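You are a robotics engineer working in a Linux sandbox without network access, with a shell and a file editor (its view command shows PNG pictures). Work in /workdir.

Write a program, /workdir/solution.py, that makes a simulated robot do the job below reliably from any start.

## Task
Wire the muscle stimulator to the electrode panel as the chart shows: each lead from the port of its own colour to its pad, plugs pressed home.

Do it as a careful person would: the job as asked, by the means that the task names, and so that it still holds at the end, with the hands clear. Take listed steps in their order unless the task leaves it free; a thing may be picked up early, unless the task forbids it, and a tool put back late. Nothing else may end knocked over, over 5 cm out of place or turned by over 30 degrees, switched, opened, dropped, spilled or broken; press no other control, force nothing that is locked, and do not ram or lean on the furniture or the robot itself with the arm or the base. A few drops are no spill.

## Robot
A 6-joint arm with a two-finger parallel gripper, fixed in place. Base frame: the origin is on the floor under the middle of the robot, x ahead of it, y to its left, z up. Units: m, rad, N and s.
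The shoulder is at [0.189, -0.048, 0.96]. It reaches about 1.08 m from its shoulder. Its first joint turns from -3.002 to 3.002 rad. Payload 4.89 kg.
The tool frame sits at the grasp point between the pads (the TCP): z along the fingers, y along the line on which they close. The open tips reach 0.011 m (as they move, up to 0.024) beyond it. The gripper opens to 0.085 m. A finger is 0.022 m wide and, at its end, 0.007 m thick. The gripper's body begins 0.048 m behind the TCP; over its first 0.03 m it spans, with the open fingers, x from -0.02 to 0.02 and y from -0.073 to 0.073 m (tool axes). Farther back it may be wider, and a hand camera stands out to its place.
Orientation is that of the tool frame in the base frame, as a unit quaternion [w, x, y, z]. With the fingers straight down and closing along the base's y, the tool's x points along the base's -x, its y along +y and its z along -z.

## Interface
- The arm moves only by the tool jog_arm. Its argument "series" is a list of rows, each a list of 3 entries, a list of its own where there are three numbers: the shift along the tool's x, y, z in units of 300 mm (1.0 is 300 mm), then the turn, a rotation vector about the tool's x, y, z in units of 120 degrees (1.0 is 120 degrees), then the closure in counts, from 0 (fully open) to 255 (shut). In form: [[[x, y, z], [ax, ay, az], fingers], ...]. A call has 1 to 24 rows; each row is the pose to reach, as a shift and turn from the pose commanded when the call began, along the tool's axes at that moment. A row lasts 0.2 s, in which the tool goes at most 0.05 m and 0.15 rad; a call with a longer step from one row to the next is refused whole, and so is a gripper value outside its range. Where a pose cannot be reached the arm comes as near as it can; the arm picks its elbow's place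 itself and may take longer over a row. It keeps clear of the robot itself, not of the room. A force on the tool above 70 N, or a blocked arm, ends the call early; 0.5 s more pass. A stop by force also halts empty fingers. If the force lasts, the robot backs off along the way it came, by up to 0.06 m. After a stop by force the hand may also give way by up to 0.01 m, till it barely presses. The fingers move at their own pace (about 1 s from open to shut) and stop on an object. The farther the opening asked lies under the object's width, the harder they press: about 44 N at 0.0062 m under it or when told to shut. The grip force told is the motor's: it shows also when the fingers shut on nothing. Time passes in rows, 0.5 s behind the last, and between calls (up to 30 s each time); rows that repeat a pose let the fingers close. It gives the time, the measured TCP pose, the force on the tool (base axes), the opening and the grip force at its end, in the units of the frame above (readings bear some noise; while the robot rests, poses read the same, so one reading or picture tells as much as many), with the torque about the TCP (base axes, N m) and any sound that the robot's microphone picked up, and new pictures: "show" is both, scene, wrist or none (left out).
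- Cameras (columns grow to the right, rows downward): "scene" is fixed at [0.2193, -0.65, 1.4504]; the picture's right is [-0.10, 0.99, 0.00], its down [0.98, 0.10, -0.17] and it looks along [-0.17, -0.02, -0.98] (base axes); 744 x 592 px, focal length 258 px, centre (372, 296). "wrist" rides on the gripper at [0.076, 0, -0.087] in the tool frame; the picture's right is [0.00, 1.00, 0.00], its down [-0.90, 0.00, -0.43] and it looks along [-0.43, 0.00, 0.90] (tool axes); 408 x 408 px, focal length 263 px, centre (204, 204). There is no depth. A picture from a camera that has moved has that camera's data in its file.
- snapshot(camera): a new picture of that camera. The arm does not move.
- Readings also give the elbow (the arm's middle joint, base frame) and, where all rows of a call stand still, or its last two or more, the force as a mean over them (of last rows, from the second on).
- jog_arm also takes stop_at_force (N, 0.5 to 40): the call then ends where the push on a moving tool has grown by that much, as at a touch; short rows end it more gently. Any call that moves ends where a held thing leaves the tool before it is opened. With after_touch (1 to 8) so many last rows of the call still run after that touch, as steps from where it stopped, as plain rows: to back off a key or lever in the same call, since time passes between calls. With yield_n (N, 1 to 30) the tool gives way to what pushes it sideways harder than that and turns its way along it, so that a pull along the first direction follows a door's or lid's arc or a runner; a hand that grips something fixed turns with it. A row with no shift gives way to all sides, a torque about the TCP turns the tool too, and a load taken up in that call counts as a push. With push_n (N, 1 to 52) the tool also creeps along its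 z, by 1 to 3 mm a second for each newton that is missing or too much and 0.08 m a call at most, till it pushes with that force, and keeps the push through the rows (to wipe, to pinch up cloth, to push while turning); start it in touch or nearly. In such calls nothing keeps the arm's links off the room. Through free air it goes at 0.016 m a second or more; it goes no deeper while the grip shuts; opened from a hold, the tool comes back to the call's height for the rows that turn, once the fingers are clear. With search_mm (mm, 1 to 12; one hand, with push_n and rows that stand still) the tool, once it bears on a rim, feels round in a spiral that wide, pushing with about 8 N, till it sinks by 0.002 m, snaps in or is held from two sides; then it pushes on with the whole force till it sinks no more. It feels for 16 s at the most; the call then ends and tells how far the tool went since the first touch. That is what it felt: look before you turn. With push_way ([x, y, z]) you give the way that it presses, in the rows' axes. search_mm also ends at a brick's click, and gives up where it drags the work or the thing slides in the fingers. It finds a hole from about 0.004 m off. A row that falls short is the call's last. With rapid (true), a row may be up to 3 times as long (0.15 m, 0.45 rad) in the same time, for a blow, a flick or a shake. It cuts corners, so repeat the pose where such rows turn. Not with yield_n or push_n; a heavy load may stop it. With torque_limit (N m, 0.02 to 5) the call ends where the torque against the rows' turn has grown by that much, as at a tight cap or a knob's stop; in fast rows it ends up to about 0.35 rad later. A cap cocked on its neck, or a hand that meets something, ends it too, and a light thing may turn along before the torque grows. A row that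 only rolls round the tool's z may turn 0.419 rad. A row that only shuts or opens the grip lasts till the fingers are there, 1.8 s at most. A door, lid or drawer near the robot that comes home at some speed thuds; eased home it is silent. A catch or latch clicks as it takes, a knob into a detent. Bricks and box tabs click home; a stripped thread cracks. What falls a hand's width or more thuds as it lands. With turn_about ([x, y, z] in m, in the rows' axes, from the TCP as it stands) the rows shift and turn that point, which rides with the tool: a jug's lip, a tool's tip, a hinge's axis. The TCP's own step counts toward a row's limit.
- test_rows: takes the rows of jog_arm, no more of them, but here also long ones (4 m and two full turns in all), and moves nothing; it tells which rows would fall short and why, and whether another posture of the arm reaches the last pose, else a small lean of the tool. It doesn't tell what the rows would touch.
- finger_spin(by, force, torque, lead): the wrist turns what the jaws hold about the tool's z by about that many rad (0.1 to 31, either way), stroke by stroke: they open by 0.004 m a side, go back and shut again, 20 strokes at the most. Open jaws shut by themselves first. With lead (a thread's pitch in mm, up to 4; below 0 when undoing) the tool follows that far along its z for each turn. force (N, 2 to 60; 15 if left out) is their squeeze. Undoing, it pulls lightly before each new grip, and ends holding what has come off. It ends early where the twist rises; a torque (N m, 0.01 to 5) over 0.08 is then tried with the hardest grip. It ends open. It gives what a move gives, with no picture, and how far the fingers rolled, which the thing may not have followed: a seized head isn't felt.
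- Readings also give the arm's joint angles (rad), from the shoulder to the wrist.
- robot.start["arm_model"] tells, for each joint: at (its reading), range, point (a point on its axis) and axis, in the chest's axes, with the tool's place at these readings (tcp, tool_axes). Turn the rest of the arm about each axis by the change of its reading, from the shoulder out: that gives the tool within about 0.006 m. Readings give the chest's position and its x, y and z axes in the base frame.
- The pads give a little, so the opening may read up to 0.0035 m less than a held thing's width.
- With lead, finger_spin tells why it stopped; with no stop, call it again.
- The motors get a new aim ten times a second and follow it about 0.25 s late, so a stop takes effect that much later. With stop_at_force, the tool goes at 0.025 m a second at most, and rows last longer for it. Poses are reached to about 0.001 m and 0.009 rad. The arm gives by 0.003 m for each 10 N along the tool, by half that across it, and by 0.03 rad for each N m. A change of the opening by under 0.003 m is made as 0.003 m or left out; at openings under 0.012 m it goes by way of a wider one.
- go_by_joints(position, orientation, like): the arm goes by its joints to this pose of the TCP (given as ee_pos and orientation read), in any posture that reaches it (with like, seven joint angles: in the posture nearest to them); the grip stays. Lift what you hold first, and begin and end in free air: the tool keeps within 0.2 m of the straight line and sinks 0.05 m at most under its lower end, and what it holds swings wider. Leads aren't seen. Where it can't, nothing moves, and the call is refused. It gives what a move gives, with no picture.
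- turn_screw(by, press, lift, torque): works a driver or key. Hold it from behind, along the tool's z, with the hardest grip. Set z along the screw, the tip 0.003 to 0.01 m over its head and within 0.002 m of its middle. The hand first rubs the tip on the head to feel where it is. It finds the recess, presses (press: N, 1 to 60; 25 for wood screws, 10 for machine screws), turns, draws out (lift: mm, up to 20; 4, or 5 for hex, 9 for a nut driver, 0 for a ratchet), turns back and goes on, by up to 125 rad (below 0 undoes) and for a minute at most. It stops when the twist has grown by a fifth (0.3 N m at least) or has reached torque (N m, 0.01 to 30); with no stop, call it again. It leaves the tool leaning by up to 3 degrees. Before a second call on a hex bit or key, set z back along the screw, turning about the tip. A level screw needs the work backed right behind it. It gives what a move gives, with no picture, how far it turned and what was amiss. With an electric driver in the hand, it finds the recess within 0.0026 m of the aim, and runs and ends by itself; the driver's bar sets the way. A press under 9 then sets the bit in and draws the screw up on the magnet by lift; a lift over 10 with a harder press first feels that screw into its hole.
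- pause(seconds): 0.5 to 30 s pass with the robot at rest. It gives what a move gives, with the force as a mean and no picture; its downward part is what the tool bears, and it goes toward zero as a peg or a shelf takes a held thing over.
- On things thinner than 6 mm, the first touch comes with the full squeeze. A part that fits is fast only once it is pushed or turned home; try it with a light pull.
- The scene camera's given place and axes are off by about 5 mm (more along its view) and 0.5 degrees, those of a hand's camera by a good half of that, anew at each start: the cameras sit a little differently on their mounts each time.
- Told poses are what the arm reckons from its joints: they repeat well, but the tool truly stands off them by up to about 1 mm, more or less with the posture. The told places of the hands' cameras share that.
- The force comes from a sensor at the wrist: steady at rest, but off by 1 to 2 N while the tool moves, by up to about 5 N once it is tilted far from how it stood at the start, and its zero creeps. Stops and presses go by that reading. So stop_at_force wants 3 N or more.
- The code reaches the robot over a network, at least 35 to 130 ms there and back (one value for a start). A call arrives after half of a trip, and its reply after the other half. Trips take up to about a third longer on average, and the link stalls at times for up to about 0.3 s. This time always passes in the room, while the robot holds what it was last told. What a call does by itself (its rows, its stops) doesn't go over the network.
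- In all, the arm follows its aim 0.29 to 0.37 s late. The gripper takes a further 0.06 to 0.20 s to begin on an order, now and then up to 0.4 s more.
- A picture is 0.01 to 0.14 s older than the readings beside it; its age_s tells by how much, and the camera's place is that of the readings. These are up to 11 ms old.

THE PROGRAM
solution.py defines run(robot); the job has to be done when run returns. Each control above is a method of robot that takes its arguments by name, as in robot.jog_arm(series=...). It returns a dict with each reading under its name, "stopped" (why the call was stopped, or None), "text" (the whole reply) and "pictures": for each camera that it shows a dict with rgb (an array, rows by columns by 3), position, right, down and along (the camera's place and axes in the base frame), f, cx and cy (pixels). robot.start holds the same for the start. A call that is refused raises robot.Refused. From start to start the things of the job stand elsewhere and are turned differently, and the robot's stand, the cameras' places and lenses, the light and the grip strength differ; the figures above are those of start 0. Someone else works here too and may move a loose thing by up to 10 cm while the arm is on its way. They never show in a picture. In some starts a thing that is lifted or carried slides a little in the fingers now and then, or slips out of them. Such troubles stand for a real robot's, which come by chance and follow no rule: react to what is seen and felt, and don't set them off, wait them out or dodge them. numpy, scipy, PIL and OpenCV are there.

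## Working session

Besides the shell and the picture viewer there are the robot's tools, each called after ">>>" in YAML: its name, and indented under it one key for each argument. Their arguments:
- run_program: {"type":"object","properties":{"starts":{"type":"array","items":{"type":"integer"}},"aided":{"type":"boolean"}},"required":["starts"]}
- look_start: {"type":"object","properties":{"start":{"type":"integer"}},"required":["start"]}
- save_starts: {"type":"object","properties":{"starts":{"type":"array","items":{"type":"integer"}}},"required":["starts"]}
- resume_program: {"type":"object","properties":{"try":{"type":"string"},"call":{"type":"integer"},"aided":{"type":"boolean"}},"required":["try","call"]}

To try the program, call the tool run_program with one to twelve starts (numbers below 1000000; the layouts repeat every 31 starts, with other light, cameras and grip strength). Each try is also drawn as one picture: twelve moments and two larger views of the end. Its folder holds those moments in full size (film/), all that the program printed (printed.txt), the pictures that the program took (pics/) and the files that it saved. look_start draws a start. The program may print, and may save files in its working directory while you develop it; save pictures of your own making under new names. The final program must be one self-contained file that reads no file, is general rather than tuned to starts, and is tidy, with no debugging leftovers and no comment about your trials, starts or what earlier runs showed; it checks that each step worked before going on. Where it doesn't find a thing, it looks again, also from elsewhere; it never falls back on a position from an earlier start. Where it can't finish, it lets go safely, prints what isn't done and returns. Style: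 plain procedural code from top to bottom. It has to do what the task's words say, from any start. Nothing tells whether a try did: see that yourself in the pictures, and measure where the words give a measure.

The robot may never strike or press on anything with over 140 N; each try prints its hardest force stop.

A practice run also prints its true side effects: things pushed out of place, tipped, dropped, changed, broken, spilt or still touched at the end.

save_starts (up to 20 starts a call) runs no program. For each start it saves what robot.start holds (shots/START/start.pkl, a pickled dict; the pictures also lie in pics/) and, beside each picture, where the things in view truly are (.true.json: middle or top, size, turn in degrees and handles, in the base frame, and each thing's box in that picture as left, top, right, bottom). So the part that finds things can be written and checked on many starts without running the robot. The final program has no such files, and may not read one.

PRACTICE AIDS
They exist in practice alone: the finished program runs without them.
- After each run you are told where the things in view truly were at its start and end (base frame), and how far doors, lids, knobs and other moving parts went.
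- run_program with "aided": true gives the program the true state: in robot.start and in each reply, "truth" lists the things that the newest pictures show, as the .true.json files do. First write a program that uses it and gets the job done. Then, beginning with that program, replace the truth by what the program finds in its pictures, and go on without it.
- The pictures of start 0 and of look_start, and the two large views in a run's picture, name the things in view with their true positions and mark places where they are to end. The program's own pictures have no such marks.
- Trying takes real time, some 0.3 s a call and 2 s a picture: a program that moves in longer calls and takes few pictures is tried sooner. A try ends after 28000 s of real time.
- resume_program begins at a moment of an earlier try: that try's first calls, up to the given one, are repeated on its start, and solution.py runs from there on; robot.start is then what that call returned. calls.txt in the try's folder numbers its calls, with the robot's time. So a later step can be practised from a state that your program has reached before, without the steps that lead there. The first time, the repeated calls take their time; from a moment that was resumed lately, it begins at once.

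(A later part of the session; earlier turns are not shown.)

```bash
        plugs = sorted((plug for plug in plugs if plug and plug.misfit < 0.25), key=lambda plug: plug.misfit)
        chart.plugs += plugs[:len(free_sockets(colour))]
    return chart


def free_sockets(colour):
    return [where for where in ((0, colour), (1, S.pads[colour])) if where not in S.filled]


def held_point(hold, along):
    """A point on the held plug's axis, in the tool's frame."""
    x, z, angle = hold.seat
    return np.array([x + along * np.sin(angle), 0.0, z + along * np.cos(angle)])


def grasp_pose(plug, grasp):
    """The pose whose fingertips take the plug's body, clear of its front face and of what it lies on."""
    pose = np.array([0.0, 0.0, 0.0, plug.yaw + grasp.skew, grasp.lean + np.clip(plug.rise, -0.3, 0.15)])
    along = BODY_HALF - 0.004 - 2 * PAD_HALF_WIDTH * np.cos(grasp.lean)
    corner = plug.centre + along * plug_axes(plug)[:, 0] + (grasp.lift - PLUG_HALF) * UP
    corner[2] = max(corner[2], S.table + grasp.lift)
    return shifted(pose, corner - axes(pose) @ [-PAD_HALF_WIDTH, 0.0, PAD_TIP])


def foreign_cells(chart, colour):
    """The points of the table that other loose leads cover."""
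    others = [other for other in range(5) if other != colour and len(free_sockets(other)) == 2]
    return chart.grid[chart.shares[..., others].sum(-1) > 0.5]


def plan_grasp(chart, plug):
    """The best way to take a plug with the hand leaning back; None if the fingers find no room."""
    others = [other for other in chart.plugs if 0.008 < np.linalg.norm(other.centre - plug.centre) < 0.15]
    cells = (foreign_cells(chart, plug.colour) - plug.centre) @ Rotation.from_rotvec(plug.yaw * UP).as_matrix()
    beside = abs(cells[abs(cells[:, 0] + 0.005) < 0.012, 1]).min(initial=1.0)
    grasps = []
    for lean, gap, skew in itertools.product((0.785, 0.7, 0.61), (0.027, 0.021), (0.0, 0.1, -0.1, 0.18, -0.18)):
        crowded = beside < gap / 2 + 0.009
        grasp = SimpleNamespace(lean=lean, gap=gap + 0.03 * abs(skew), skew=skew, lift=0.0052 if crowded else 0.0022)
        pose = grasp_pose(plug, grasp)
        balls = body_balls(pose, grasp.gap)
        if balls is None or any(arm_posture(shifted(pose, 0.08 * UP) + [0, 0, 0, turn, 0]) is None for turn in (-0.03, 0.03)):
            continue
        grasp.room = hard_room(balls, others)
        grasp.price = (1500 * max(0.0, 0.004 - grasp.room) + 0.3 * brushing(balls) + 8 * (0.785 - lean)
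                       + 100 * (0.027 - gap) + 15 * abs(skew) + 1.5 * crowded
                       + 10 * (abs(wrap(unwound(pose)[3] - S.front - S.front_turns)) > 9))
        if grasp.room > 0.0008:
            grasps.append(grasp)
    return min(grasps, key=lambda grasp: grasp.price, default=None)


def sight_again(plug, view):
    """The plug as a new picture shows it, or None if it no longer lies there."""
    near = table_map([view], on_plane(view, project(view, plug.centre), S.table + PLUG_HALF), 0.05, 0.05)
    for spotted in spot_plugs(near, plug.colour):
        centre = on_plane(view, project(view, spotted.centre), plug.centre[2])
        if np.linalg.norm(centre - plug.centre) < 0.012 and abs(wrap(spotted.yaw - plug.yaw)) < 0.4:
            return SimpleNamespace(colour=plug.colour, centre=centre, yaw=spotted.yaw, rise=plug.rise, roll=plug.roll)
    return None


def holding():
    return abs(S.reading["finger_gap"] - 2 * PLUG_HALF) < 0.0022


def take(chart, plug, grasp):
    """Take a plug off the table; how it sits in the fingers, or None."""
    set_grip(grip_for(grasp.gap))
    if not travel(shifted(grasp_pose(plug, grasp), 0.08 * UP)):
        return None
    views = sorted(chart.views, key=lambda view: np.linalg.norm(camera(view)[0] - plug.centre))[:2]
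    for height in (0.018, 0.0):
        view = snapshot()
        seen = sight_again(plug, view)
        if seen is None:
            log("plug has gone")
            rise_clear()
            return None
        unmoved = np.linalg.norm(seen.centre - plug.centre) < 0.004
        plug = fit_plug(seen, [view] + views * int(unmoved))
        log("refit", plug.centre, round(plug.yaw, 3), round(plug.rise, 2), round(plug.roll, 2), round(plug.misfit, 2), unmoved)
        pose = grasp_pose(plug, grasp)
        if arm_posture(pose) is None:
            rise_clear()
            return None
        if height:
            move(shifted(pose, 0.045 * UP))
            move(shifted(pose, height * UP), stop_at_force=6)
        else:
            move(shifted(pose, 0.017 * UP))
            move(pose, stop_at_force=6)
    log("down", here() - unwound(pose), S.reading["force"], S.reading["stopped"])
    if here()[2] > pose[2] + 0.003:
        rise_clear()
        return None
    set_grip(SHUT)
    log("gap", S.reading["finger_gap"], S.reading["grip_force"], S.reading["force"])
    if not holding():
        set_grip(grip_for(grasp.gap))
        rise_clear()
        return None
    place, R = tool()
    middle, way = R.T @ (plug.centre - place), R.T @ plug_axes(plug)[:, 0]
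    anchors = [where for where in ((0, plug.colour), (1, S.pads[plug.colour])) if where in S.filled]
    hold = SimpleNamespace(colour=plug.colour, seat=np.array([middle[0], middle[2], np.arctan2(way[0], way[2])]),
                           taken_at=here(), anchor=anchors[0] if anchors else None)
    log("seat", hold.seat)
    move(shifted(here(), 0.06 * UP), step=0.025)
    if not holding():
        return None
    seat, misfit = fit_held(snapshot(), hold)
    hold.seat = seat
    return hold


def rise_clear():
    move(shifted(here(), 0.08 * UP))


def put_back(hold):
    """Lay the held plug down where it was taken."""
    if S.reading["finger_gap"] > 0.002:
        above = shifted(hold.taken_at, 0.06 * UP)
        move(*best_way(here(), above, 2 * PLUG_HALF, hold)[1], step=0.025)
        move(shifted(hold.taken_at, 0.002 * UP), stop_at_force=4)
    set_grip(grip_for(0.024))
    rise_clear()


# ---------------------------------------------------------------- plugging in

def pin_pose(hold, point, heading):
    """The pose that holds the plug upright with its pin's tip at a point."""
    pose = np.array([0.0, 0.0, 0.0, heading, -hold.seat[2]])
    return shifted(pose, point - axes(pose) @ held_point(hold, BODY_HALF + PIN_LENGTH))


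def plan_approach(hold, where):
    """The side from which to come to a socket, and the stops on the way there."""
    hole = socket(*where)
    options = []
    for turn in np.arange(-1.4, 1.41, 0.2):
        heading = S.front + turn
        hover = pin_pose(hold, hole + 0.045 * UP, heading)
        stays = [hover, pin_pose(hold, hole + 0.004 * UP, heading)] + [shifted(hover, out * level(heading)) for out in (0.04, 0.08)]
        options.append((hazard(stays[:2], 0.022, hold) + 0.5 * hazard(stays[2:], 0.022) + 1.5 * abs(turn), heading, hover))
    ways = []
    for price, heading, hover in sorted(options, key=lambda option: option[0])[:3]:
        for out in (0.17, 0.11, 0.05):
            stage = shifted(hover, out * level(heading) + 0.01 * UP)
            first, stops = best_way(here(), stage, 2 * PLUG_HALF, hold)
            last = hazard(line(stage, hover), 2 * PLUG_HALF, hold)
            ways.append((2 * price + first + last - (0 if hold.anchor else 40 * out), heading, stops + [hover]))
    return min(ways, key=lambda way: way[0])


def heard_snap():
    return any(word in row for row in S.reading["text"].splitlines() if row.startswith("heard")
               for word in ("snap", "click"))


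def press_home(hold, hole, heading, search):
    """Set the pin on the hole and press; True if the plug has snapped in."""
    above = pin_pose(hold, hole + 0.005 * UP, heading)
    move(above, step=0.02)
    if not holding():
        return False
    move(above)
    move(shifted(above, -0.014 * UP), stop_at_force=4)
    flush = above[2] - 0.005 - PIN_LENGTH
    log("touch", here() - unwound(above), S.reading["force"], S.reading["stopped"])
    if not holding() or here()[2] > above[2]:
        return False
    jog([[[0, 0, 0], [0, 0, 0], SHUT]] * 5, push_n=26, search_mm=search, push_way=list(tool()[1].T @ -UP))
    log("pushed", here() - unwound(above), round(here()[2] - flush, 4), heard_snap(), S.reading["stopped"], S.reading["finger_gap"])
    return heard_snap()


def let_go(heading):
    """Open beside the standing plug and draw back from it."""
    set_grip(grip_for(0.023))
    pose = here()
    move(shifted(pose, 0.025 * level(heading) + 0.02 * UP), shifted(pose, 0.1 * level(heading) + 0.04 * UP), step=0.025)


def plug_in(hold, where):
    """Carry the held plug to its socket and press it home; True if it is in."""
    k, number = where
    heading = None
    for search in (4, 7, 10, 12):
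        if heading is None:
            price, heading, stops = plan_approach(hold, where)
            log("approach", round(price, 1), round(wrap(heading - S.front), 2), len(stops))
            if price > 400:
                return False
        else:
            stops = [shifted(here(), 0.015 * UP), pin_pose(hold, socket(*where) + 0.045 * UP, heading)]
        if not move(*stops, step=0.025) or not holding():
            log("carry stopped", S.reading["stopped"], S.reading["finger_gap"])
            return False
        view = snapshot()
        box = locate_box(view, S.boxes[k], 0.015, 0.1)
        log("box", box and (round(box.score, 2), box.top - S.boxes[k].top, list(box.holes)))
        if box is None:
            return False
        S.boxes[k] = box
        hole = on_plane(view, box.holes[number], box.top[2]) if number in box.holes else socket(*where)
        seat, misfit = fit_held(view, hold)
        if misfit < 0.2:
            hold.seat = seat
        if press_home(hold, hole, heading, search):
            let_go(heading)
            return True
        if not holding():
            return False
    return False


# ---------------------------------------------------------------- the job

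def choose(chart):
    """The next plug, its socket and its grasp: a lead once begun, else one that lies on top, back pads first."""
    options = []
    for colour in range(5):
        sockets = free_sockets(colour)
        plugs = [plug for plug in chart.plugs if plug.colour == colour]
        if not sockets or not plugs:
            continue
        plug = min(plugs, key=lambda plug: (plug.centre - S.middle) @ (socket(1, S.pads[colour]) - socket(0, colour)))
        pad = socket(1, S.pads[colour]) - S.boxes[1].top
        price = 120 * pad @ level(S.front) + 6 * pad @ level(S.front + np.pi / 2) + 4 * S.failures[colour]
        if len(sockets) == 1:
            price -= 100
        else:
            hidden = covered_length(chart, plugs) if len(plugs) == 2 else 1.5
            log("lead", colour, "hidden", round(hidden, 2))
            price += 15 * np.clip(hidden - 0.7, 0, 2.5) + 0.1 * hidden
        grasp = plan_grasp(chart, plug)
        log("option", colour, round(price, 1), grasp)
        options.append((price + (min(grasp.price, 6) if grasp else 6), plug, sockets[0], grasp))
    return min(options, key=lambda option: option[0])[1:] if options else None


def wire():
    S.boxes = search_boxes()
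    S.table = S.boxes[1].top[2] - PANEL.height
    set_bench()
    calibrate()
    S.pads = read_chart()
    print("chart:", ", ".join(f"port {port + 1} to pad {PAD_NAMES[pad]}" for port, pad in enumerate(S.pads)))
    for _ in range(16):
        if len(S.filled) == 10:
            break
        chart = survey()
        choice = choose(chart)
        if choice is None:
            break
        plug, where, grasp = choice
        log("CHOICE", plug.colour, where)
        if grasp is None:
            break
        hold = take(chart, plug, grasp)
        if hold and plug_in(hold, where):
            S.filled.add(where)
            continue
        log("FAILED")
        S.failures[plug.colour] += 1
        if hold:
            put_back(hold)
    survey()
    log("FILLED", len(S.filled))
EOF
cat > parts/z_run.py <<'EOF'


def run(robot):
    S.robot, S.reading, S.grip, S.mount = robot, robot.start, OPEN, np.zeros(6)
    S.joint_range = np.delete(np.array(robot.start["arm_model"]["range"], float), 2, axis=0)
    S.hands, S.filled, S.pads, S.failures = {}, set(), [], [0] * 5
    wire()
EOF
python3 - <<'EOF'
p='/workdir/parts/e_work.py'; s=open(p).read()
s=s.replace('''1.5 * crowded
                       + 10 * (abs(wrap(unwound(pose)[3] - S.front - S.front_turns)) > 9))''','''1.5 * crowded)''')
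open(p,'w').write(s)
EOF
./build.sh; cat > t2.py <<'EOF'
from off import *
import time
B=lambda k,t,y: SimpleNamespace(kind=k,top=np.array(t),yaw=y)
ims=[]
for run,boxes,idx in (('007_start0',[B(STIMULATOR,[.54,-.354,.785],4.81),B(PANEL,[.544,-.638,.772],4.63)],[(0,8),(0,10),(0,12),(1,14),(1,16),(1,18)]),
   ('007_start24',[B(STIMULATOR,[.799,-.509,.785],3.07),B(PANEL,[.524,-.545,.772],3.27)],[(0,6),(0,8),(1,10),(1,12),(1,14)]),
   ('007_start5',[B(STIMULATOR,[.744,-.596,.785],2.97),B(PANEL,[.461,-.57,.772],3.1)],[(0,12),(0,14),(1,16),(1,18),(1,20)])):
    calls,V=load(run); S.boxes=boxes; S.hands, S.filled, S.pads, S.failures = {}, set(), [], [0] * 5
    S.table=0.74; set_bench()
    seq=[V[i] for k,i in idx]
    if len(seq)==5: seq.insert(1,None)
    seq+=list(V.values())[-5:]; it=iter(seq); src.look=lambda *a: next(it); src.set_grip=lambda c:0
    calibrate(); S.pads=read_chart(); print(S.pads, np.degrees(np.angle(S.palette)),abs(S.palette))
    t=time.time(); chart=survey(); print('t',time.time()-t)
    for p in chart.plugs:
        e=min((p.centre-np.array(t['centre']) for t in calls[0][2]['truth'] if 'plug' in t['name']),key=np.linalg.norm); print((e*1000).round(1),end=' ')
    t=time.time(); c=choose(chart); print('t',time.time()-t, c[0].colour)
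    ims.append(chart.shares@np.array([[0,255,0],[255,0,0],[255,255,0],[0,80,255],[255,128,0]])+40*chart.bare[...,None])
show(ims,3,0.7)
EOF
python3 t2.py 2>&1 | grep -v '   plug' | cut -c1-260
```

```text
   mount [-0.0018 -0.0008  0.0003 -0.0011  0.0008  0.0017] 0.739230122239741 0.1036334908688612
[np.int64(3), np.int64(2), np.int64(0), np.int64(4), np.int64(1)] [ 130.4869    2.1393   49.3903 -136.8752   22.9388] [0.4466 0.6401 0.655  0.5654 0.5959]
   box 0 (0.89, array([-0.0008,  0.0005,  0.    ]), np.float64(0.001), [0, 1, 2, 3, 4])
   box 1 (0.88, array([0.0005, 0.0006, 0.    ]), np.float64(0.001), [0, 2, 3, 4])
t 1.9882354736328125
[ 1.   0.3 -1. ] [-0.8  1.3 -6. ] [-0.5 -0.3  0.4] [ 1.8  0.6 -4.7] [ 2.1 -0.6 -5.4] [-0.1 -0.4 -1.3] [-0.5  2.  -5.4] [ 1.4 -0.6 -1.3] [ 0.   0.2 -0.5] [ 0.2  0.2 -1.6]    lead 0 hidden 0.05
   option 0 2.3 namespace(lean=0.785, gap=0.027, skew=0.0, lift=0.0022, room=np.float64(0.012487482423288556), price=np.float64(0.0))
   lead 1 hidden 0.05
   option 1 0.1 namespace(lean=0.785, gap=0.027, skew=0.0, lift=0.0022, room=np.float64(0.004886796118929237), price=np.float64(0.0))
   lead 2 hidden 6.06
   option 2 33.0 namespace(lean=0.785, gap=0.027, skew=0.0, lift=0.0052, room=np.float64(0.015478695114794818), price=np.float64(1.5))
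   lead 3 hidden 3.46
   option 3 43.1 namespace(lean=0.785, gap=0.027, skew=0.0, lift=0.0022, room=np.float64(0.012461322987699855), price=np.float64(0.0))
   lead 4 hidden 0.05
   option 4 -2.1 namespace(lean=0.785, gap=0.027, skew=0.0, lift=0.0052, room=np.float64(0.006292033246454273), price=np.float64(1.5))
t 0.2542424201965332 4
   mount [-0.0032 -0.0014  0.0003  0.0031 -0.0034 -0.0004] 0.7395825007151454 0.08239326530416545
[np.int64(3), np.int64(2), np.int64(0), np.int64(4), np.int64(1)] [ 132.0312    1.9926   49.4236 -138.1747   24.0416] [0.4431 0.6342 0.6631 0.5819 0.6203]
   box 0 (0.82, array([-0.0004, -0.0009,  0.    ]), np.float64(-0.0), [1, 2, 3, 4])
   box 1 (0.9, array([-0.0005, -0.0005,  0.    ]), np.float64(0.0), [0, 2, 3, 4])
t 1.7483272552490234
[ 0.1  0.2 -0.1] [  4.2  -1.4 -11.5] [ 0.4 -0.2 -0.5] [ 0.5 -2.7 -5.3] [-0.2  0.2 -1.6] [ 0.7  0.6 -7.6] [-0.9  0.2 -1.2] [-1.3 -0.  -2.2] [-0.5 -2.1 -5.2] [-0.5 -0.2 -2. ]    lead 0 hidden 0.05
   option 0 4.0 namespace(lean=0.785, gap=0.027, skew=0.0, lift=0.0022, room=np.float64(0.012463361250125473), price=np.float64(0.0))
   lead 1 hidden 0.05
   option 1 -0.0 None
   lead 2 hidden 0.05
   option 2 -3.5 namespace(lean=0.785, gap=0.027, skew=0.0, lift=0.0022, room=np.float64(0.012476839057117597), price=np.float64(0.0))
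   lead 3 hidden 0.05
   option 3 3.5 namespace(lean=0.785, gap=0.027, skew=0.0, lift=0.0052, room=np.float64(0.015477154249623917), price=np.float64(1.5))
   lead 4 hidden 0.05
   option 4 -4.0 namespace(lean=0.785, gap=0.027, skew=0.0, lift=0.0022, room=np.float64(0.012509278369340451), price=np.float64(0.0))
t 0.24691367149353027 4
   mount [-0.0024 -0.0026 -0.0006  0.001   0.0001 -0.0001] 0.7402305670078582 0.05399834516938859
[np.int64(3), np.int64(2), np.int64(0), np.int64(4), np.int64(1)] [ 131.0349    1.9835   48.9601 -138.3548   23.3356] [0.4437 0.6445 0.6692 0.58   0.6326]
   box 0 (0.82, array([-0.0006,  0.0004,  0.    ]), np.float64(0.001), [0, 1, 2, 3, 4])
   box 1 (0.88, array([-0.0006,  0.0005,  0.    ]), np.float64(0.001), [0, 2, 3, 4])
t 1.9018802642822266
[-0.3 -0.8 -0.2] [ 0.7  0.5 -5.2] [ 0.1 -1.6 -1.7] [ 0.3 -0.6  0.1] [ 0.8 -0.5  0.3] [-1.1 -1.4 -0. ] [-0.3 -1.1 -2.4] [-0.9 -0.7  0. ] [ 0.5 -1.1  0.3] [ 0.1 -1.4 -3.4]    lead 0 hidden 20.0
   option 0 43.3 namespace(lean=0.785, gap=0.027, skew=0.0, lift=0.0022, room=np.float64(0.012486118646392921), price=np.float64(0.0))
   lead 1 hidden 0.05
   option 1 -0.0 namespace(lean=0.785, gap=0.027, skew=0.0, lift=0.0022, room=np.float64(0.008127524281408265), price=np.float64(0.0))
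   lead 2 hidden 0.05
   option 2 -3.6 namespace(lean=0.785, gap=0.027, skew=0.0, lift=0.0052, room=np.float64(0.015490124840781818), price=np.float64(1.5))
   lead 3 hidden 8.35
   option 3 41.9 namespace(lean=0.785, gap=0.027, skew=0.0, lift=0.0022, room=np.float64(0.0069556068129062315), price=np.float64(0.0))
   lead 4 hidden 0.05
   option 4 -3.9 namespace(lean=0.785, gap=0.027, skew=0.0, lift=0.0052, room=np.float64(0.015520015229365183), price=np.float64(1.5))
t 0.2607612609863281 4
```

View /workdir/v/a.png

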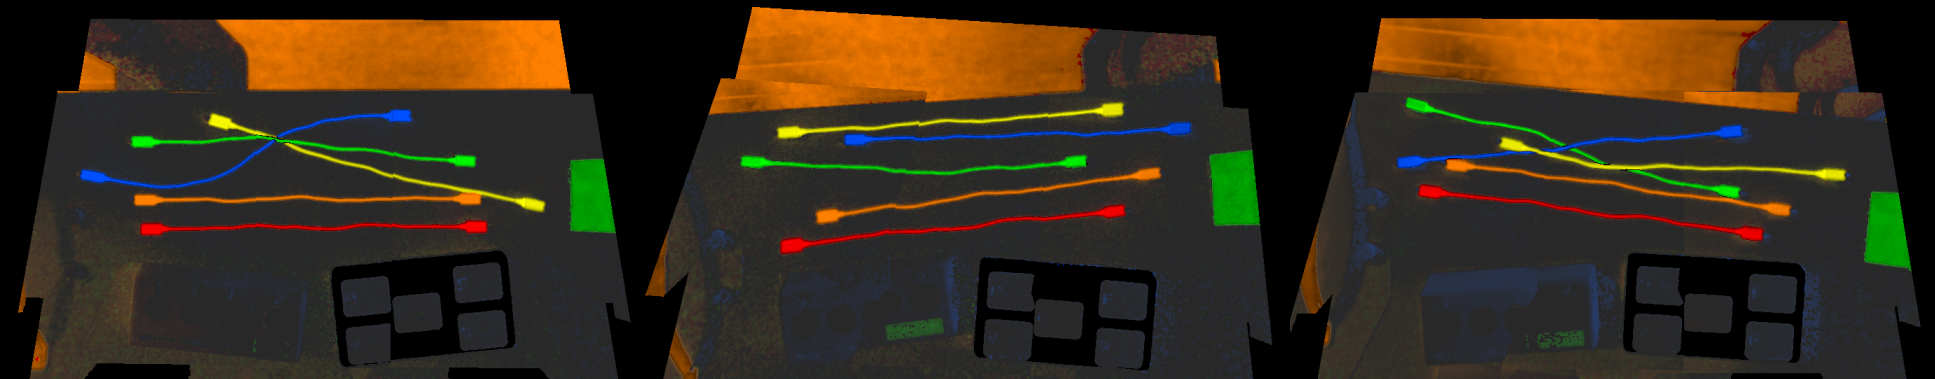

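```bash
cd /workdir && ls && wc -l parts/* && cat build.sh devwrap.py off.py && cat parts/a_head.py
```

```text
__pycache__
build.sh
devwrap.py
lib.py
mont.py
off.py
parts
pics
runs
shots
solution.py
src.py
start0
t1.py
t2.py
v
  244 parts/a_head.py
  237 parts/b_boxes.py
  177 parts/c_plugs.py
  127 parts/d_room.py
  297 parts/e_work.py
    7 parts/z_run.py
 1089 total
#!/bin/bash
cd /workdir; cat parts/*.py > src.py; cp devwrap.py solution.py; python3 -c "import ast;ast.parse(open('src.py').read())"
import sys, pickle, time, shutil, traceback, importlib.util
import numpy as np
class Proxy:
    def __init__(s, robot):
        s._r = robot; s.start = robot.start; s.Refused = robot.Refused; s.calls = [('start', {}, s._slim(robot.start))]
    def _slim(s, r):
        r = dict(r); r['text'] = r.get('text', '').split('truth:')[0]; return r
    def __getattr__(s, name):
        def call(**k):
            r = getattr(s._r, name)(**k); s.calls.append((name, k, s._slim(r))); return r
        return call
def run(robot):
    shutil.copy('/workdir/src.py', 'src_used.py')
    spec = importlib.util.spec_from_file_location('src', 'src_used.py'); src = importlib.util.module_from_spec(spec); spec.loader.exec_module(src)
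    p = Proxy(robot); t0 = time.time(); out = open('log.txt', 'w')
    np.set_printoptions(suppress=True, precision=4, linewidth=200)
    def log(*a): print('[%d]' % (len(p.calls) - 1), *a, file=out, flush=True)
    src.log = log; src.print = lambda *a: (log('PRINT', *a), print(*a))
    try:
        src.run(p)
    except Exception:
        log(traceback.format_exc()); print(traceback.format_exc()[-600:])
    finally:
        log('real time', round(time.time() - t0), 'cpu', round(time.process_time())); pickle.dump(p.calls, open('calls.pkl', 'wb'))
import pickle, numpy as np, importlib, cv2, glob
from PIL import Image
from types import SimpleNamespace
import src
from src import *
np.set_printoptions(suppress=True, precision=4, linewidth=200)
src.log=lambda *a: print('  ',*a)
def load(run):
    calls=pickle.load(open(f'/workdir/runs/{run}/calls.pkl','rb'))
    S.joint_range = np.delete(np.array(calls[0][2]["arm_model"]["range"], float), 2, axis=0)
    S.mount=np.zeros(6); views={}
    class R:
        def snapshot(s,camera): return s.r
    S.robot=R()
    for i,(n,k,r) in enumerate(calls):
        if 'ee_pos' in r: S.reading=r
        if n=='snapshot' and 'wrist' in r['pictures']:
            S.robot.r=r; v=snapshot(); v.truth=r.get('truth'); v.i=i; views[i]=v
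    return calls,views
def show(ims,cols=4,scale=1,out='v/a.png'):
    ims=[np.clip(i if i.ndim==3 else np.dstack([i]*3),0,255).astype(np.uint8) for i in ims]
    ims=[cv2.resize(i,None,fx=scale,fy=scale,interpolation=cv2.INTER_CUBIC if scale>1 else cv2.INTER_AREA) for i in ims]
    h=max(i.shape[0] for i in ims);w=max(i.shape[1] for i in ims);rows=-(-len(ims)//cols)
    o=np.zeros((rows*h,min(cols,len(ims))*w,3),np.uint8)
    for k,i in enumerate(ims): o[k//cols*h:k//cols*h+i.shape[0],k%cols*w:k%cols*w+i.shape[1]]=i
    Image.fromarray(o).save('/workdir/'+out)
"""Wire the muscle stimulator to the electrode panel as the chart shows.

The hand camera finds the two boxes, calibrates itself on their sockets and reads the chart.  Each plug is
taken off the table with the hand leaning back, so that a quarter turn stands it upright over its socket.
A hand pose is [x, y, z, heading, pitch]: the heading points to the camera's side of the hand, the fingers
lean towards it by the pitch, and they always close along a level line.
"""
import itertools
from types import SimpleNamespace

import cv2
import numpy as np
from scipy import ndimage, optimize, sparse, spatial
from scipy.sparse.csgraph import dijkstra
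from scipy.spatial.transform import Rotation

UP = np.array([0.0, 0.0, 1.0])

# The arm and its hand
ARM_BASE = np.array([0.06, 0.0, 0.96])
UPPER_ARM, FOREARM, ARM_OFFSET, WRIST_LINK, HAND_LENGTH = 0.425, 0.392, 0.134, 0.1, 0.242
CAMERA_AT = np.array([0.076, 0.0, -0.087])
CAMERA_TILT = 0.445
PAD_TIP, PAD_HALF_WIDTH = 0.024, 0.011
OPEN, SHUT = 0, 255

# The boxes, in their own axes (to the right, to the back)
STIMULATOR = SimpleNamespace(
    name="stimulator", half=(0.12, 0.045), height=0.045,
    holes=np.array([[0.044 * k, -0.007] for k in range(-2, 3)]))
PANEL = SimpleNamespace(
    name="panel", half=(0.125, 0.0625), height=0.032,
    holes=np.array([[-0.077, 0.031], [0.087, 0.031], [0.005, 0.0], [-0.077, -0.031], [0.087, -0.031]]))
PAD_NAMES = "ABCDE"

# A plug, from its body's middle
BODY_HALF, PLUG_HALF, PIN_LENGTH, COLLAR_LENGTH = 0.014, 0.007, 0.010, 0.010
LEAD_LENGTH, LEAD_RADIUS = 0.42, 0.002

# What the program knows at present
S = SimpleNamespace()


class GiveUp(Exception):
    """The job cannot be carried on."""


# ---------------------------------------------------------------- geometry

def unit(v):
    return np.asarray(v, float) / np.linalg.norm(v)


def level(angle):
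    return np.array([np.cos(angle), np.sin(angle), 0.0])


def bearing(v):
    return np.arctan2(v[1], v[0])


def wrap(angle):
    return (angle + np.pi) % (2 * np.pi) - np.pi


def axes(pose):
    """The tool's axes as columns."""
    h, c, s = level(pose[3]), np.cos(pose[4]), np.sin(pose[4])
    return np.column_stack([c * h + s * UP, [h[1], -h[0], 0.0], s * h - c * UP])


def shifted(pose, by):
    return np.r_[pose[:3] + by, pose[3:]]


def arm_posture(pose):
    """Joint angles and the places of the wrist's joints, or None out of reach."""
    R = axes(pose)
    z = R[:, 2]
    wrist = pose[:3] - HAND_LENGTH * z
    reach = np.hypot(*(wrist - ARM_BASE)[:2])
    if reach < 2 * ARM_OFFSET:
        return None
    pan = bearing(wrist - ARM_BASE) - np.arcsin(ARM_OFFSET / reach)
    out, side = level(pan), level(pan + np.pi / 2)
    link = unit(np.cross(z, side))
    knuckle = wrist - WRIST_LINK * link
    r, h = (knuckle - ARM_BASE) @ out, knuckle[2] - ARM_BASE[2]
    cosine = (r * r + h * h - UPPER_ARM ** 2 - FOREARM ** 2) / (2 * UPPER_ARM * FOREARM)
    if abs(cosine) > 0.98:
        return None
    elbow = np.arccos(cosine)
    shoulder = np.arctan2(r, h) - np.arctan2(FOREARM * np.sin(elbow), UPPER_ARM + FOREARM * cosine)
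    joints = np.array([pan, shoulder, elbow, shoulder + elbow + np.arctan2(link[2], link @ out),
                       np.arccos(z @ side), np.arctan2(R[:, 0] @ np.cross(link, z), -R[:, 0] @ link)])
    if (joints < S.joint_range[:, 0] + 0.02).any() or (joints > S.joint_range[:, 1] - 0.02).any():
        return None
    elbow_at = ARM_BASE + UPPER_ARM * (np.sin(shoulder) * out + np.cos(shoulder) * UP)
    return SimpleNamespace(joints=joints, wrist=wrist, knuckle=knuckle, side=side, elbow=elbow_at)


def unwound(pose):
    """The pose with its heading counted from straight away from the robot, which the wrist cannot pass."""
    wrist = pose[:3] - HAND_LENGTH * axes(pose)[:, 2] - ARM_BASE
    pan = bearing(wrist) - np.arcsin(min(1.0, ARM_OFFSET / np.hypot(wrist[0], wrist[1])))
    return np.r_[pose[:3], pan + (pose[3] - pan) % (2 * np.pi), pose[4]]


def line(start, end, step=0.04, turn=0.12):
    """Poses from the start to the end, a row apart."""
    start, end = unwound(start), unwound(end)
    count = max(np.linalg.norm(end[:3] - start[:3]) / step, np.linalg.norm(end[3:] - start[3:]) / turn, 1)
    return list(np.linspace(start, end, int(np.ceil(count)) + 1)[1:])


# ---------------------------------------------------------------- moving

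def tool():
    """The measured place and axes of the tool."""
    w, x, y, z = S.reading["orientation"]
    return np.array(S.reading["ee_pos"], float), Rotation.from_quat([x, y, z, w]).as_matrix()


def here():
    place, R = tool()
    heading = bearing(R[:, 1]) + np.pi / 2
    return np.r_[place, heading, np.arctan2(R[:, 2] @ level(heading), -R[2, 2])]


def jog(rows, **options):
    S.reading = S.robot.jog_arm(series=rows, **options)
    return S.reading


def follow(poses, **options):
    """Run through the poses; False if the arm was stopped on the way."""
    for first in range(0, len(poses), 20):
        place, R = tool()
        rows = [[list(R.T @ (pose[:3] - place) / 0.3),
                 list(Rotation.from_matrix(R.T @ axes(pose)).as_rotvec() / np.radians(120)), S.grip]
                for pose in poses[first:first + 20]]
        if jog(rows, **options)["stopped"] or "out of reach" in S.reading["text"]:
            return False
    return True


def route(start, *stops, step=0.04):
    poses = []
    for stop in stops:
        poses += line(poses[-1] if poses else start, stop, step)
    return poses


def move(*stops, step=0.04, **options):
    poses = route(here(), *stops, step=step)
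    return follow(poses + poses[-1:], **options)


def set_grip(count):
    S.grip = count
    jog([[[0, 0, 0], [0, 0, 0], count]])


def grip_for(gap):
    return int(round(np.interp(gap, [0.0, 0.0163, 0.0284, 0.085], [255, 205, 170, 0])))


# ---------------------------------------------------------------- pictures

def snapshot():
    picture = S.robot.snapshot(camera="wrist")["pictures"]["wrist"]
    return SimpleNamespace(
        rgb=np.asarray(picture["rgb"], np.float32), f=picture["f"], centre=np.array([picture["cx"], picture["cy"]]),
        told_place=np.array(picture["position"], float), gap=S.reading["finger_gap"], tool=tool(),
        told_axes=np.column_stack([picture[k] for k in ("right", "down", "along")]))


def camera(view, mount=None):
    """The camera's place and axes, corrected for how it sits on its mount."""
    mount = S.mount if mount is None else mount
    return view.told_place + view.told_axes @ mount[:3], view.told_axes @ Rotation.from_rotvec(mount[3:]).as_matrix()


def project(view, points, mount=None):
    """Column and row of each point."""
    place, R = camera(view, mount)
    local = (points - place) @ R
    return view.centre - 0.5 + view.f * local[..., :2] / np.maximum(local[..., 2:], 1e-3)


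def on_plane(view, pixels, height):
    """Where the pixels' rays meet a level plane."""
    place, R = camera(view)
    pixels = (np.asarray(pixels, float) + 0.5 - view.centre) / view.f
    rays = np.concatenate([pixels, np.ones_like(pixels[..., :1])], -1) @ R.T
    return place + rays * (height - place[2]) / np.minimum(rays[..., 2:], -0.05)


def sample(view, image, points):
    """The image's values at a grid of points, and where these are in the picture and not behind the fingers."""
    pixels = project(view, points).astype(np.float32)
    values = cv2.remap(image, pixels, None, cv2.INTER_LINEAR, borderMode=cv2.BORDER_REPLICATE)
    return values, cv2.remap(unhidden(view), pixels, None, cv2.INTER_NEAREST) > 0


def plane_grid(origin, yaw, half_x, half_y, cell):
    """A level grid of points: columns along the yaw, rows to its left."""
    nx, ny = int(round(half_x / cell)), int(round(half_y / cell))
    x, y = np.meshgrid(np.arange(-nx, nx + 1) * cell, np.arange(-ny, ny + 1) * cell)
    return origin + x[..., None] * level(yaw) + y[..., None] * level(yaw + np.pi / 2)


def hand_blocks(gap):
    """The corners of the convex pieces that make up the fingers and the palm, in the tool's frame."""
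    g = gap / 2
    tip = PAD_TIP - 0.013 * (gap / 0.085) ** 3
    elbow = 0.064 + 0.012 * gap / 0.085
    outlines = [(PAD_HALF_WIDTH, [(g, tip), (g + 0.007, tip), (g + 0.007, tip - 0.038), (g, tip - 0.038)]),
                (PAD_HALF_WIDTH, [(g + 0.007, tip - 0.006), (g + 0.0135, tip - 0.007), (g + 0.0135, tip - 0.04),
                                  (g + 0.007, tip - 0.04)]),
                (0.0135, [(g + 0.007, tip - 0.037), (g + 0.027, tip - 0.046), (elbow, -0.066), (0.04, -0.08),
                          (0.02, -0.06)]),
                (0.0195, [(g, tip - 0.04), (g + 0.012, tip - 0.04), (0.02, -0.083), (0.007, -0.083)]),
                (0.018, [(0.0, -0.048), (0.022, -0.048), (0.04, -0.08), (0.0, -0.08)])]
    return [np.array([(x, side * y, z) for x in (-half, half) for y, z in outline])
            for half, outline in outlines for side in (-1, 1)]


def unhidden(view):
    """1 where the picture does not show the robot's own hand."""
    if not hasattr(view, "free"):
        view.free = np.ones(view.rgb.shape[:2], np.uint8)
        place, R = view.tool
        for block in hand_blocks(view.gap):
            outline = cv2.convexHull(np.round(project(view, place + block @ R.T)).astype(np.int32))
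            cv2.fillConvexPoly(view.free, outline, 0)
    return view.free


def viewpoint(target, distance, heading, slant=0.0):
    """The pose whose camera sees the target above the fingers, from a slant on the heading's side."""
    pose = np.array([0.0, 0.0, 0.0, heading, CAMERA_TILT - 0.22 - slant])
    eye = target + distance * (np.cos(slant) * UP + np.sin(slant) * level(heading))
    return shifted(pose, eye - axes(pose) @ CAMERA_AT)
```

```bash
cd /workdir && cat parts/b_boxes.py
```

```text
# ---------------------------------------------------------------- the two boxes

def box_points(box, local):
    """Points on a box's top, from its own axes."""
    local = np.asarray(local, float)
    return box.top + local[..., :1] * level(box.yaw) + local[..., 1:2] * level(box.yaw + np.pi / 2)


def face_pattern(kind, cell):
    """How white and how colourful a box's top looks, with a rim of table around it."""
    x, y, _ = np.moveaxis(plane_grid(np.zeros(3), 0.0, kind.half[0] + 0.004, kind.half[1] + 0.004, cell / 3), -1, 0)

    def patch(at_x, at_y, half_x, half_y):
        return (abs(x - at_x) < half_x) & (abs(y - at_y) < half_y)

    face = np.full(x.shape + (2,), (0.4, 0.0), np.float32)
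    face[patch(0, 0, *kind.half)] = (1.0, 0.0) if kind is STIMULATOR else (0.2, 0.25)
    if kind is STIMULATOR:
        face[patch(0.07, 0.029, 0.036, 0.01)] = (0.5, 0.1)
        face[patch(-0.048, 0.031, 0.06, 0.004)] = (0.6, 0.0)
    for hole_x, hole_y in kind.holes:
        if kind is STIMULATOR:
            face[np.hypot(x - hole_x, y - hole_y) < 0.015] = (0.2, 0.45)
            face[patch(hole_x, hole_y - 0.025, 0.004, 0.006)] = (0.6, 0.0)
        else:
            face[patch(hole_x - 0.005, hole_y, 0.031, 0.024)] = (1.0, 0.0)
            face[patch(hole_x - 0.025, hole_y, 0.006, 0.007)] = (0.5, 0.0)
        face[np.hypot(x - hole_x, y - hole_y) < 0.003] = (0.1, 0.0)
    rows, columns = (2 * (n // 6) + 1 for n in x.shape)
    return cv2.resize(face, (columns, rows), interpolation=cv2.INTER_AREA)


def match_box(view, kind, around, span, yaws, cell=0.004):
    """The best match of a box's top on the level of the given point, within the span of it."""
    low, high = view.rgb.min(2), view.rgb.max(2)
    look = cv2.GaussianBlur(np.dstack([low, high - low]), (0, 0), 0.7)
    pattern = face_pattern(kind, cell)
    rows, columns = pattern.shape[:2]
    best = SimpleNamespace(kind=kind, score=-1.0, top=around, yaw=yaws[0])
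    for yaw in yaws:
        grid = plane_grid(around, yaw, span + columns // 2 * cell, span + rows // 2 * cell, cell)
        values, seen = sample(view, look, grid)
        if not seen.any():
            continue
        values[~seen] = values[seen].mean(0)
        scores = cv2.matchTemplate(values, pattern, cv2.TM_CCOEFF_NORMED)
        share = cv2.blur(seen.astype(np.float32), (columns, rows))[rows // 2:, columns // 2:]
        scores[share[:scores.shape[0], :scores.shape[1]] < 0.5] = -1
        _, score, _, (column, row) = cv2.minMaxLoc(scores)
        if score > best.score:
            best = SimpleNamespace(kind=kind, score=score, top=grid[row + rows // 2, column + columns // 2], yaw=yaw)
    return best


def find_holes(view, box):
    """The pixels of the open sockets that lie where the box is believed to have them, by their numbers."""
    found = {}
    for number, hole in enumerate(box_points(box, box.kind.holes)):
        grid = plane_grid(hole, box.yaw, 0.013, 0.013, 0.0005)
        values, seen = sample(view, view.rgb, grid)
        if not seen[10:-10, 10:-10].all():
            continue
        middle = np.median(values[seen], axis=0)
        shade = values @ middle / (middle @ middle)
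        spot = cv2.GaussianBlur(shade, (0, 0), 3)[14:-14, 14:-14]
        row, column = np.add(np.unravel_index(spot.argmin(), spot.shape), 14)
        distance = np.linalg.norm(grid - grid[row, column], axis=-1)
        ring = shade[(distance > 0.0058) & (distance < 0.0075)]
        bright, dark = np.median(ring), spot.min()
        if dark > 0.8 * bright or np.percentile(ring, 5) < bright - 0.4 * (bright - dark):
            continue
        weight = np.clip(bright - 0.25 * (bright - dark) - shade, 0, None) * (distance < 0.0055)
        found[number] = project(view, (grid * weight[..., None]).sum((0, 1)) / weight.sum())
    return found


def locate_box(view, guess, span, turn):
    """The box near a guess, placed by its sockets; None where the picture does not show it."""
    box = match_box(view, guess.kind, guess.top, span, guess.yaw + np.arange(-turn, turn + 0.01, 0.06))
    box = match_box(view, box.kind, box.top, 0.008, box.yaw + np.arange(-0.06, 0.07, 0.015), 0.002)
    if box.score < 0.45:
        return None
    box.holes = find_holes(view, box)
    if box.holes:
        seen = on_plane(view, list(box.holes.values()), box.top[2]) @ [1, 1j, 0]
        drawn = box.kind.holes[list(box.holes)] @ [1, 1j]
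        if len(box.holes) > 1:
            box.yaw = np.angle(((seen - seen.mean()) * np.conj(drawn - drawn.mean())).sum())
        middle = seen.mean() - drawn.mean() * np.exp(1j * box.yaw)
        box.top = np.array([middle.real, middle.imag, box.top[2]])
    return box


def search_boxes():
    """Sweep the camera round the robot until it has seen both boxes."""
    start = bearing(here()[:3] - ARM_BASE)
    found = {}
    for reach, swing in itertools.product((0.58, 0.4), (0.0, -0.6, 0.6, -1.2, 1.2, -1.8, 1.8, -2.4, 2.4)):
        pose = np.r_[ARM_BASE + reach * level(start + swing) + 0.2 * UP, start + swing + np.pi, 0.0]
        if arm_posture(pose) is None:
            continue
        now = here()
        pans = np.linspace(bearing(now[:3] - ARM_BASE), start + swing, 5)[1:]
        if not move(np.r_[now[:2], max(now[2], pose[2] - 0.05), now[3:]],
                    *[np.r_[ARM_BASE + reach * level(pan) + 0.2 * UP, pan + np.pi, 0.0] for pan in pans]):
            continue
        view = snapshot()
        for kind in (STIMULATOR, PANEL):
            ahead = pose[:3] + 0.15 * level(start + swing)
            yaws = np.arange(0, 2 * np.pi, 0.13)
            box = max((match_box(view, kind, np.r_[ahead[:2], height + kind.height], 0.45, yaws, 0.006)
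                       for height in (0.68, 0.74, 0.8)), key=lambda b: b.score)
            box = max((match_box(view, kind, on_plane(view, project(view, box.top), box.top[2] + rise), 0.012,
                                 box.yaw + flip + np.arange(-0.1, 0.11, 0.025), 0.002)
                       for rise in np.arange(-0.03, 0.031, 0.01) for flip in (0, np.pi)), key=lambda b: b.score)
            log("scan", kind.name, round(box.score, 2), box.top.round(3), round(box.yaw, 2))
            if box.score > max(0.72, found[kind.name].score if kind.name in found else 0):
                found[kind.name] = box
        if len(found) == 2:
            return [found["stimulator"], found["panel"]]
    raise GiveUp("the stimulator and the panel were not both found")


def fit_mount(sightings):
    """The camera's mount, the table's height and the boxes' places that best explain the sockets seen."""
    def unpack(x):
        return [SimpleNamespace(kind=box.kind, top=np.r_[x[7 + 3 * k:9 + 3 * k], x[6] + box.kind.height],
                                yaw=x[9 + 3 * k]) for k, box in enumerate(S.boxes)]

    def misses(x):
        boxes = unpack(x)
        pixels = [project(view, box_points(boxes[k], boxes[k].kind.holes[list(holes)]), x[:6])
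                  - np.array(list(holes.values())) for k, view, holes in sightings]
        return np.r_[np.concatenate(pixels).ravel(), x[:3] * 0.5 / 0.003, x[3:6] * 0.5 / 0.005]

    first = np.r_[S.mount, S.boxes[1].top[2] - PANEL.height, np.ravel([[*b.top[:2], b.yaw] for b in S.boxes])]
    fit = optimize.least_squares(misses, first, x_scale=0.001, loss="soft_l1", f_scale=0.7)
    return fit.x[:6], fit.x[6], unpack(fit.x), np.sqrt(np.mean(fit.fun[:-6] ** 2))


def set_bench():
    """The middle of the two boxes on the table, and the way from there towards the robot's side."""
    first, second = S.boxes
    S.middle = np.r_[(first.top + second.top)[:2] / 2, S.table]
    along = np.angle(np.exp(2j * np.array([first.yaw, second.yaw, bearing(second.top - first.top)])).sum()) / 2
    S.front = min((along + np.pi / 2, along - np.pi / 2), key=lambda way: level(way) @ (S.middle - ARM_BASE))


def bench(right, ahead, up=0.0):
    """A point to the right of and in front of the boxes' middle."""
    return S.middle + right * level(S.front + np.pi / 2) + ahead * level(S.front) + up * UP


def socket(k, number):
    return box_points(S.boxes[k], S.boxes[k].kind.holes[number])


def calibrate():
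    """Look at the sockets from several sides, to learn the camera's mount, the table and the five colours."""
    for _ in range(4):
        sightings = []
        for k, (turn, slant) in itertools.product((0, 1), ((0.0, 0.0), (-0.8, 0.45), (0.8, 0.45))):
            view = look(S.boxes[k].top, 0.28, S.front + turn, slant)
            box = view and locate_box(view, S.boxes[k], 0.12, 0.5)
            if box and len(box.holes) >= 4:
                S.boxes[k] = box
                sightings.append((k, view, box.holes))
        if len(sightings) >= 4 and {k for k, _, _ in sightings} == {0, 1}:
            mount, table, boxes, miss = fit_mount(sightings)
            log("mount", mount, table, miss)
            if miss < 0.4:
                S.mount, S.table, S.boxes = mount, table, boxes
                set_bench()
                ring = 0.009 * np.array([level(angle) for angle in np.linspace(0, 6, 20)])
                discs = np.array([socket(0, number) + ring for number in range(5)])
                shades = np.concatenate([sample(view, tint(view), discs)[0] for k, view, _ in sightings if k == 0], 1)
                S.palette = np.median(shades, axis=1) @ [1, 1j]
                return
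    raise GiveUp("the sockets could not be measured")


# ---------------------------------------------------------------- colours and the chart

def tint(view):
    """Each pixel's place on the colour wheel, with the light's cast taken out."""
    if not hasattr(view, "tint"):
        rgb = cv2.GaussianBlur(view.rgb, (0, 0), 0.6)
        for limit in (0.3, 0.12):
            high, low = rgb.max(2), rgb.min(2)
            grey = rgb[(high - low < limit * high) & (high > 45) & (low < 240)]
            if len(grey) > 500:
                rgb = rgb / np.median(grey / grey.mean(1, keepdims=True), axis=0)
        wheel = np.array([[1, 0], [-0.5, 0.866], [-0.5, -0.866]], np.float32)
        view.tint = rgb @ wheel / (rgb.max(2, keepdims=True) + 10)
    return view.tint


def colour_shares(shades):
    """How fully each pixel has each port's colour, from 0 to 1."""
    ratio = (shades @ [1, 1j])[..., None] / S.palette
    off = abs(np.angle(ratio))
    return (np.minimum(abs(ratio), 1) * (off <= np.minimum(off.min(-1, keepdims=True), 0.35))).astype(np.float32)


def chart_dots(view):
    """The pixels of the five coloured dots in the chart's drawing of the panel, or None."""
    shades = tint(view) @ [1, 1j]
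    shares = colour_shares(tint(view))
    teal = (abs(shades) > 0.2) & (abs(wrap(np.angle(shades) - np.radians(190))) < 0.35)
    for outline in cv2.findContours(teal.astype(np.uint8), cv2.RETR_EXTERNAL, cv2.CHAIN_APPROX_SIMPLE)[0]:
        drawing = cv2.fillConvexPoly(np.zeros(teal.shape, np.uint8), cv2.convexHull(outline), 1)
        if drawing.sum() < 1500:
            continue
        dots = [ndimage.binary_opening((shares[..., colour] > 0.6) & (drawing > 0), iterations=2)
                for colour in range(5)]
        if all(0.008 < dot.sum() / drawing.sum() < 0.06 and ndimage.label(dot)[1] == 1 for dot in dots):
            return np.array([ndimage.center_of_mass(dot)[::-1] for dot in dots])
    return None


def read_chart():
    """The pad of each colour."""
    for right, distance in ((0.05, 0.42), (0.2, 0.42), (-0.12, 0.42), (0.05, 0.55), (0.35, 0.5), (-0.3, 0.5)):
        view = look(bench(right, -0.16, 0.13), distance, S.front, 0.9)
        dots = chart_dots(view) if view else None
        if dots is None:
            continue
        rays = np.c_[(dots - view.centre) / view.f, np.ones(5)] @ camera(view)[1].T
        drawn = np.c_[rays @ level(S.front + np.pi / 2), rays[:, 2]] / (rays @ -level(S.front))[:, None]
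        drawn, holes = [(points - points.mean(0)) / points.std(0) for points in (drawn, PANEL.holes)]
        misses = spatial.distance.cdist(drawn, holes)
        colours, pads = optimize.linear_sum_assignment(misses)
        if misses[colours, pads].max() < 0.75:
            return list(pads)
    raise GiveUp("the chart could not be read")
```

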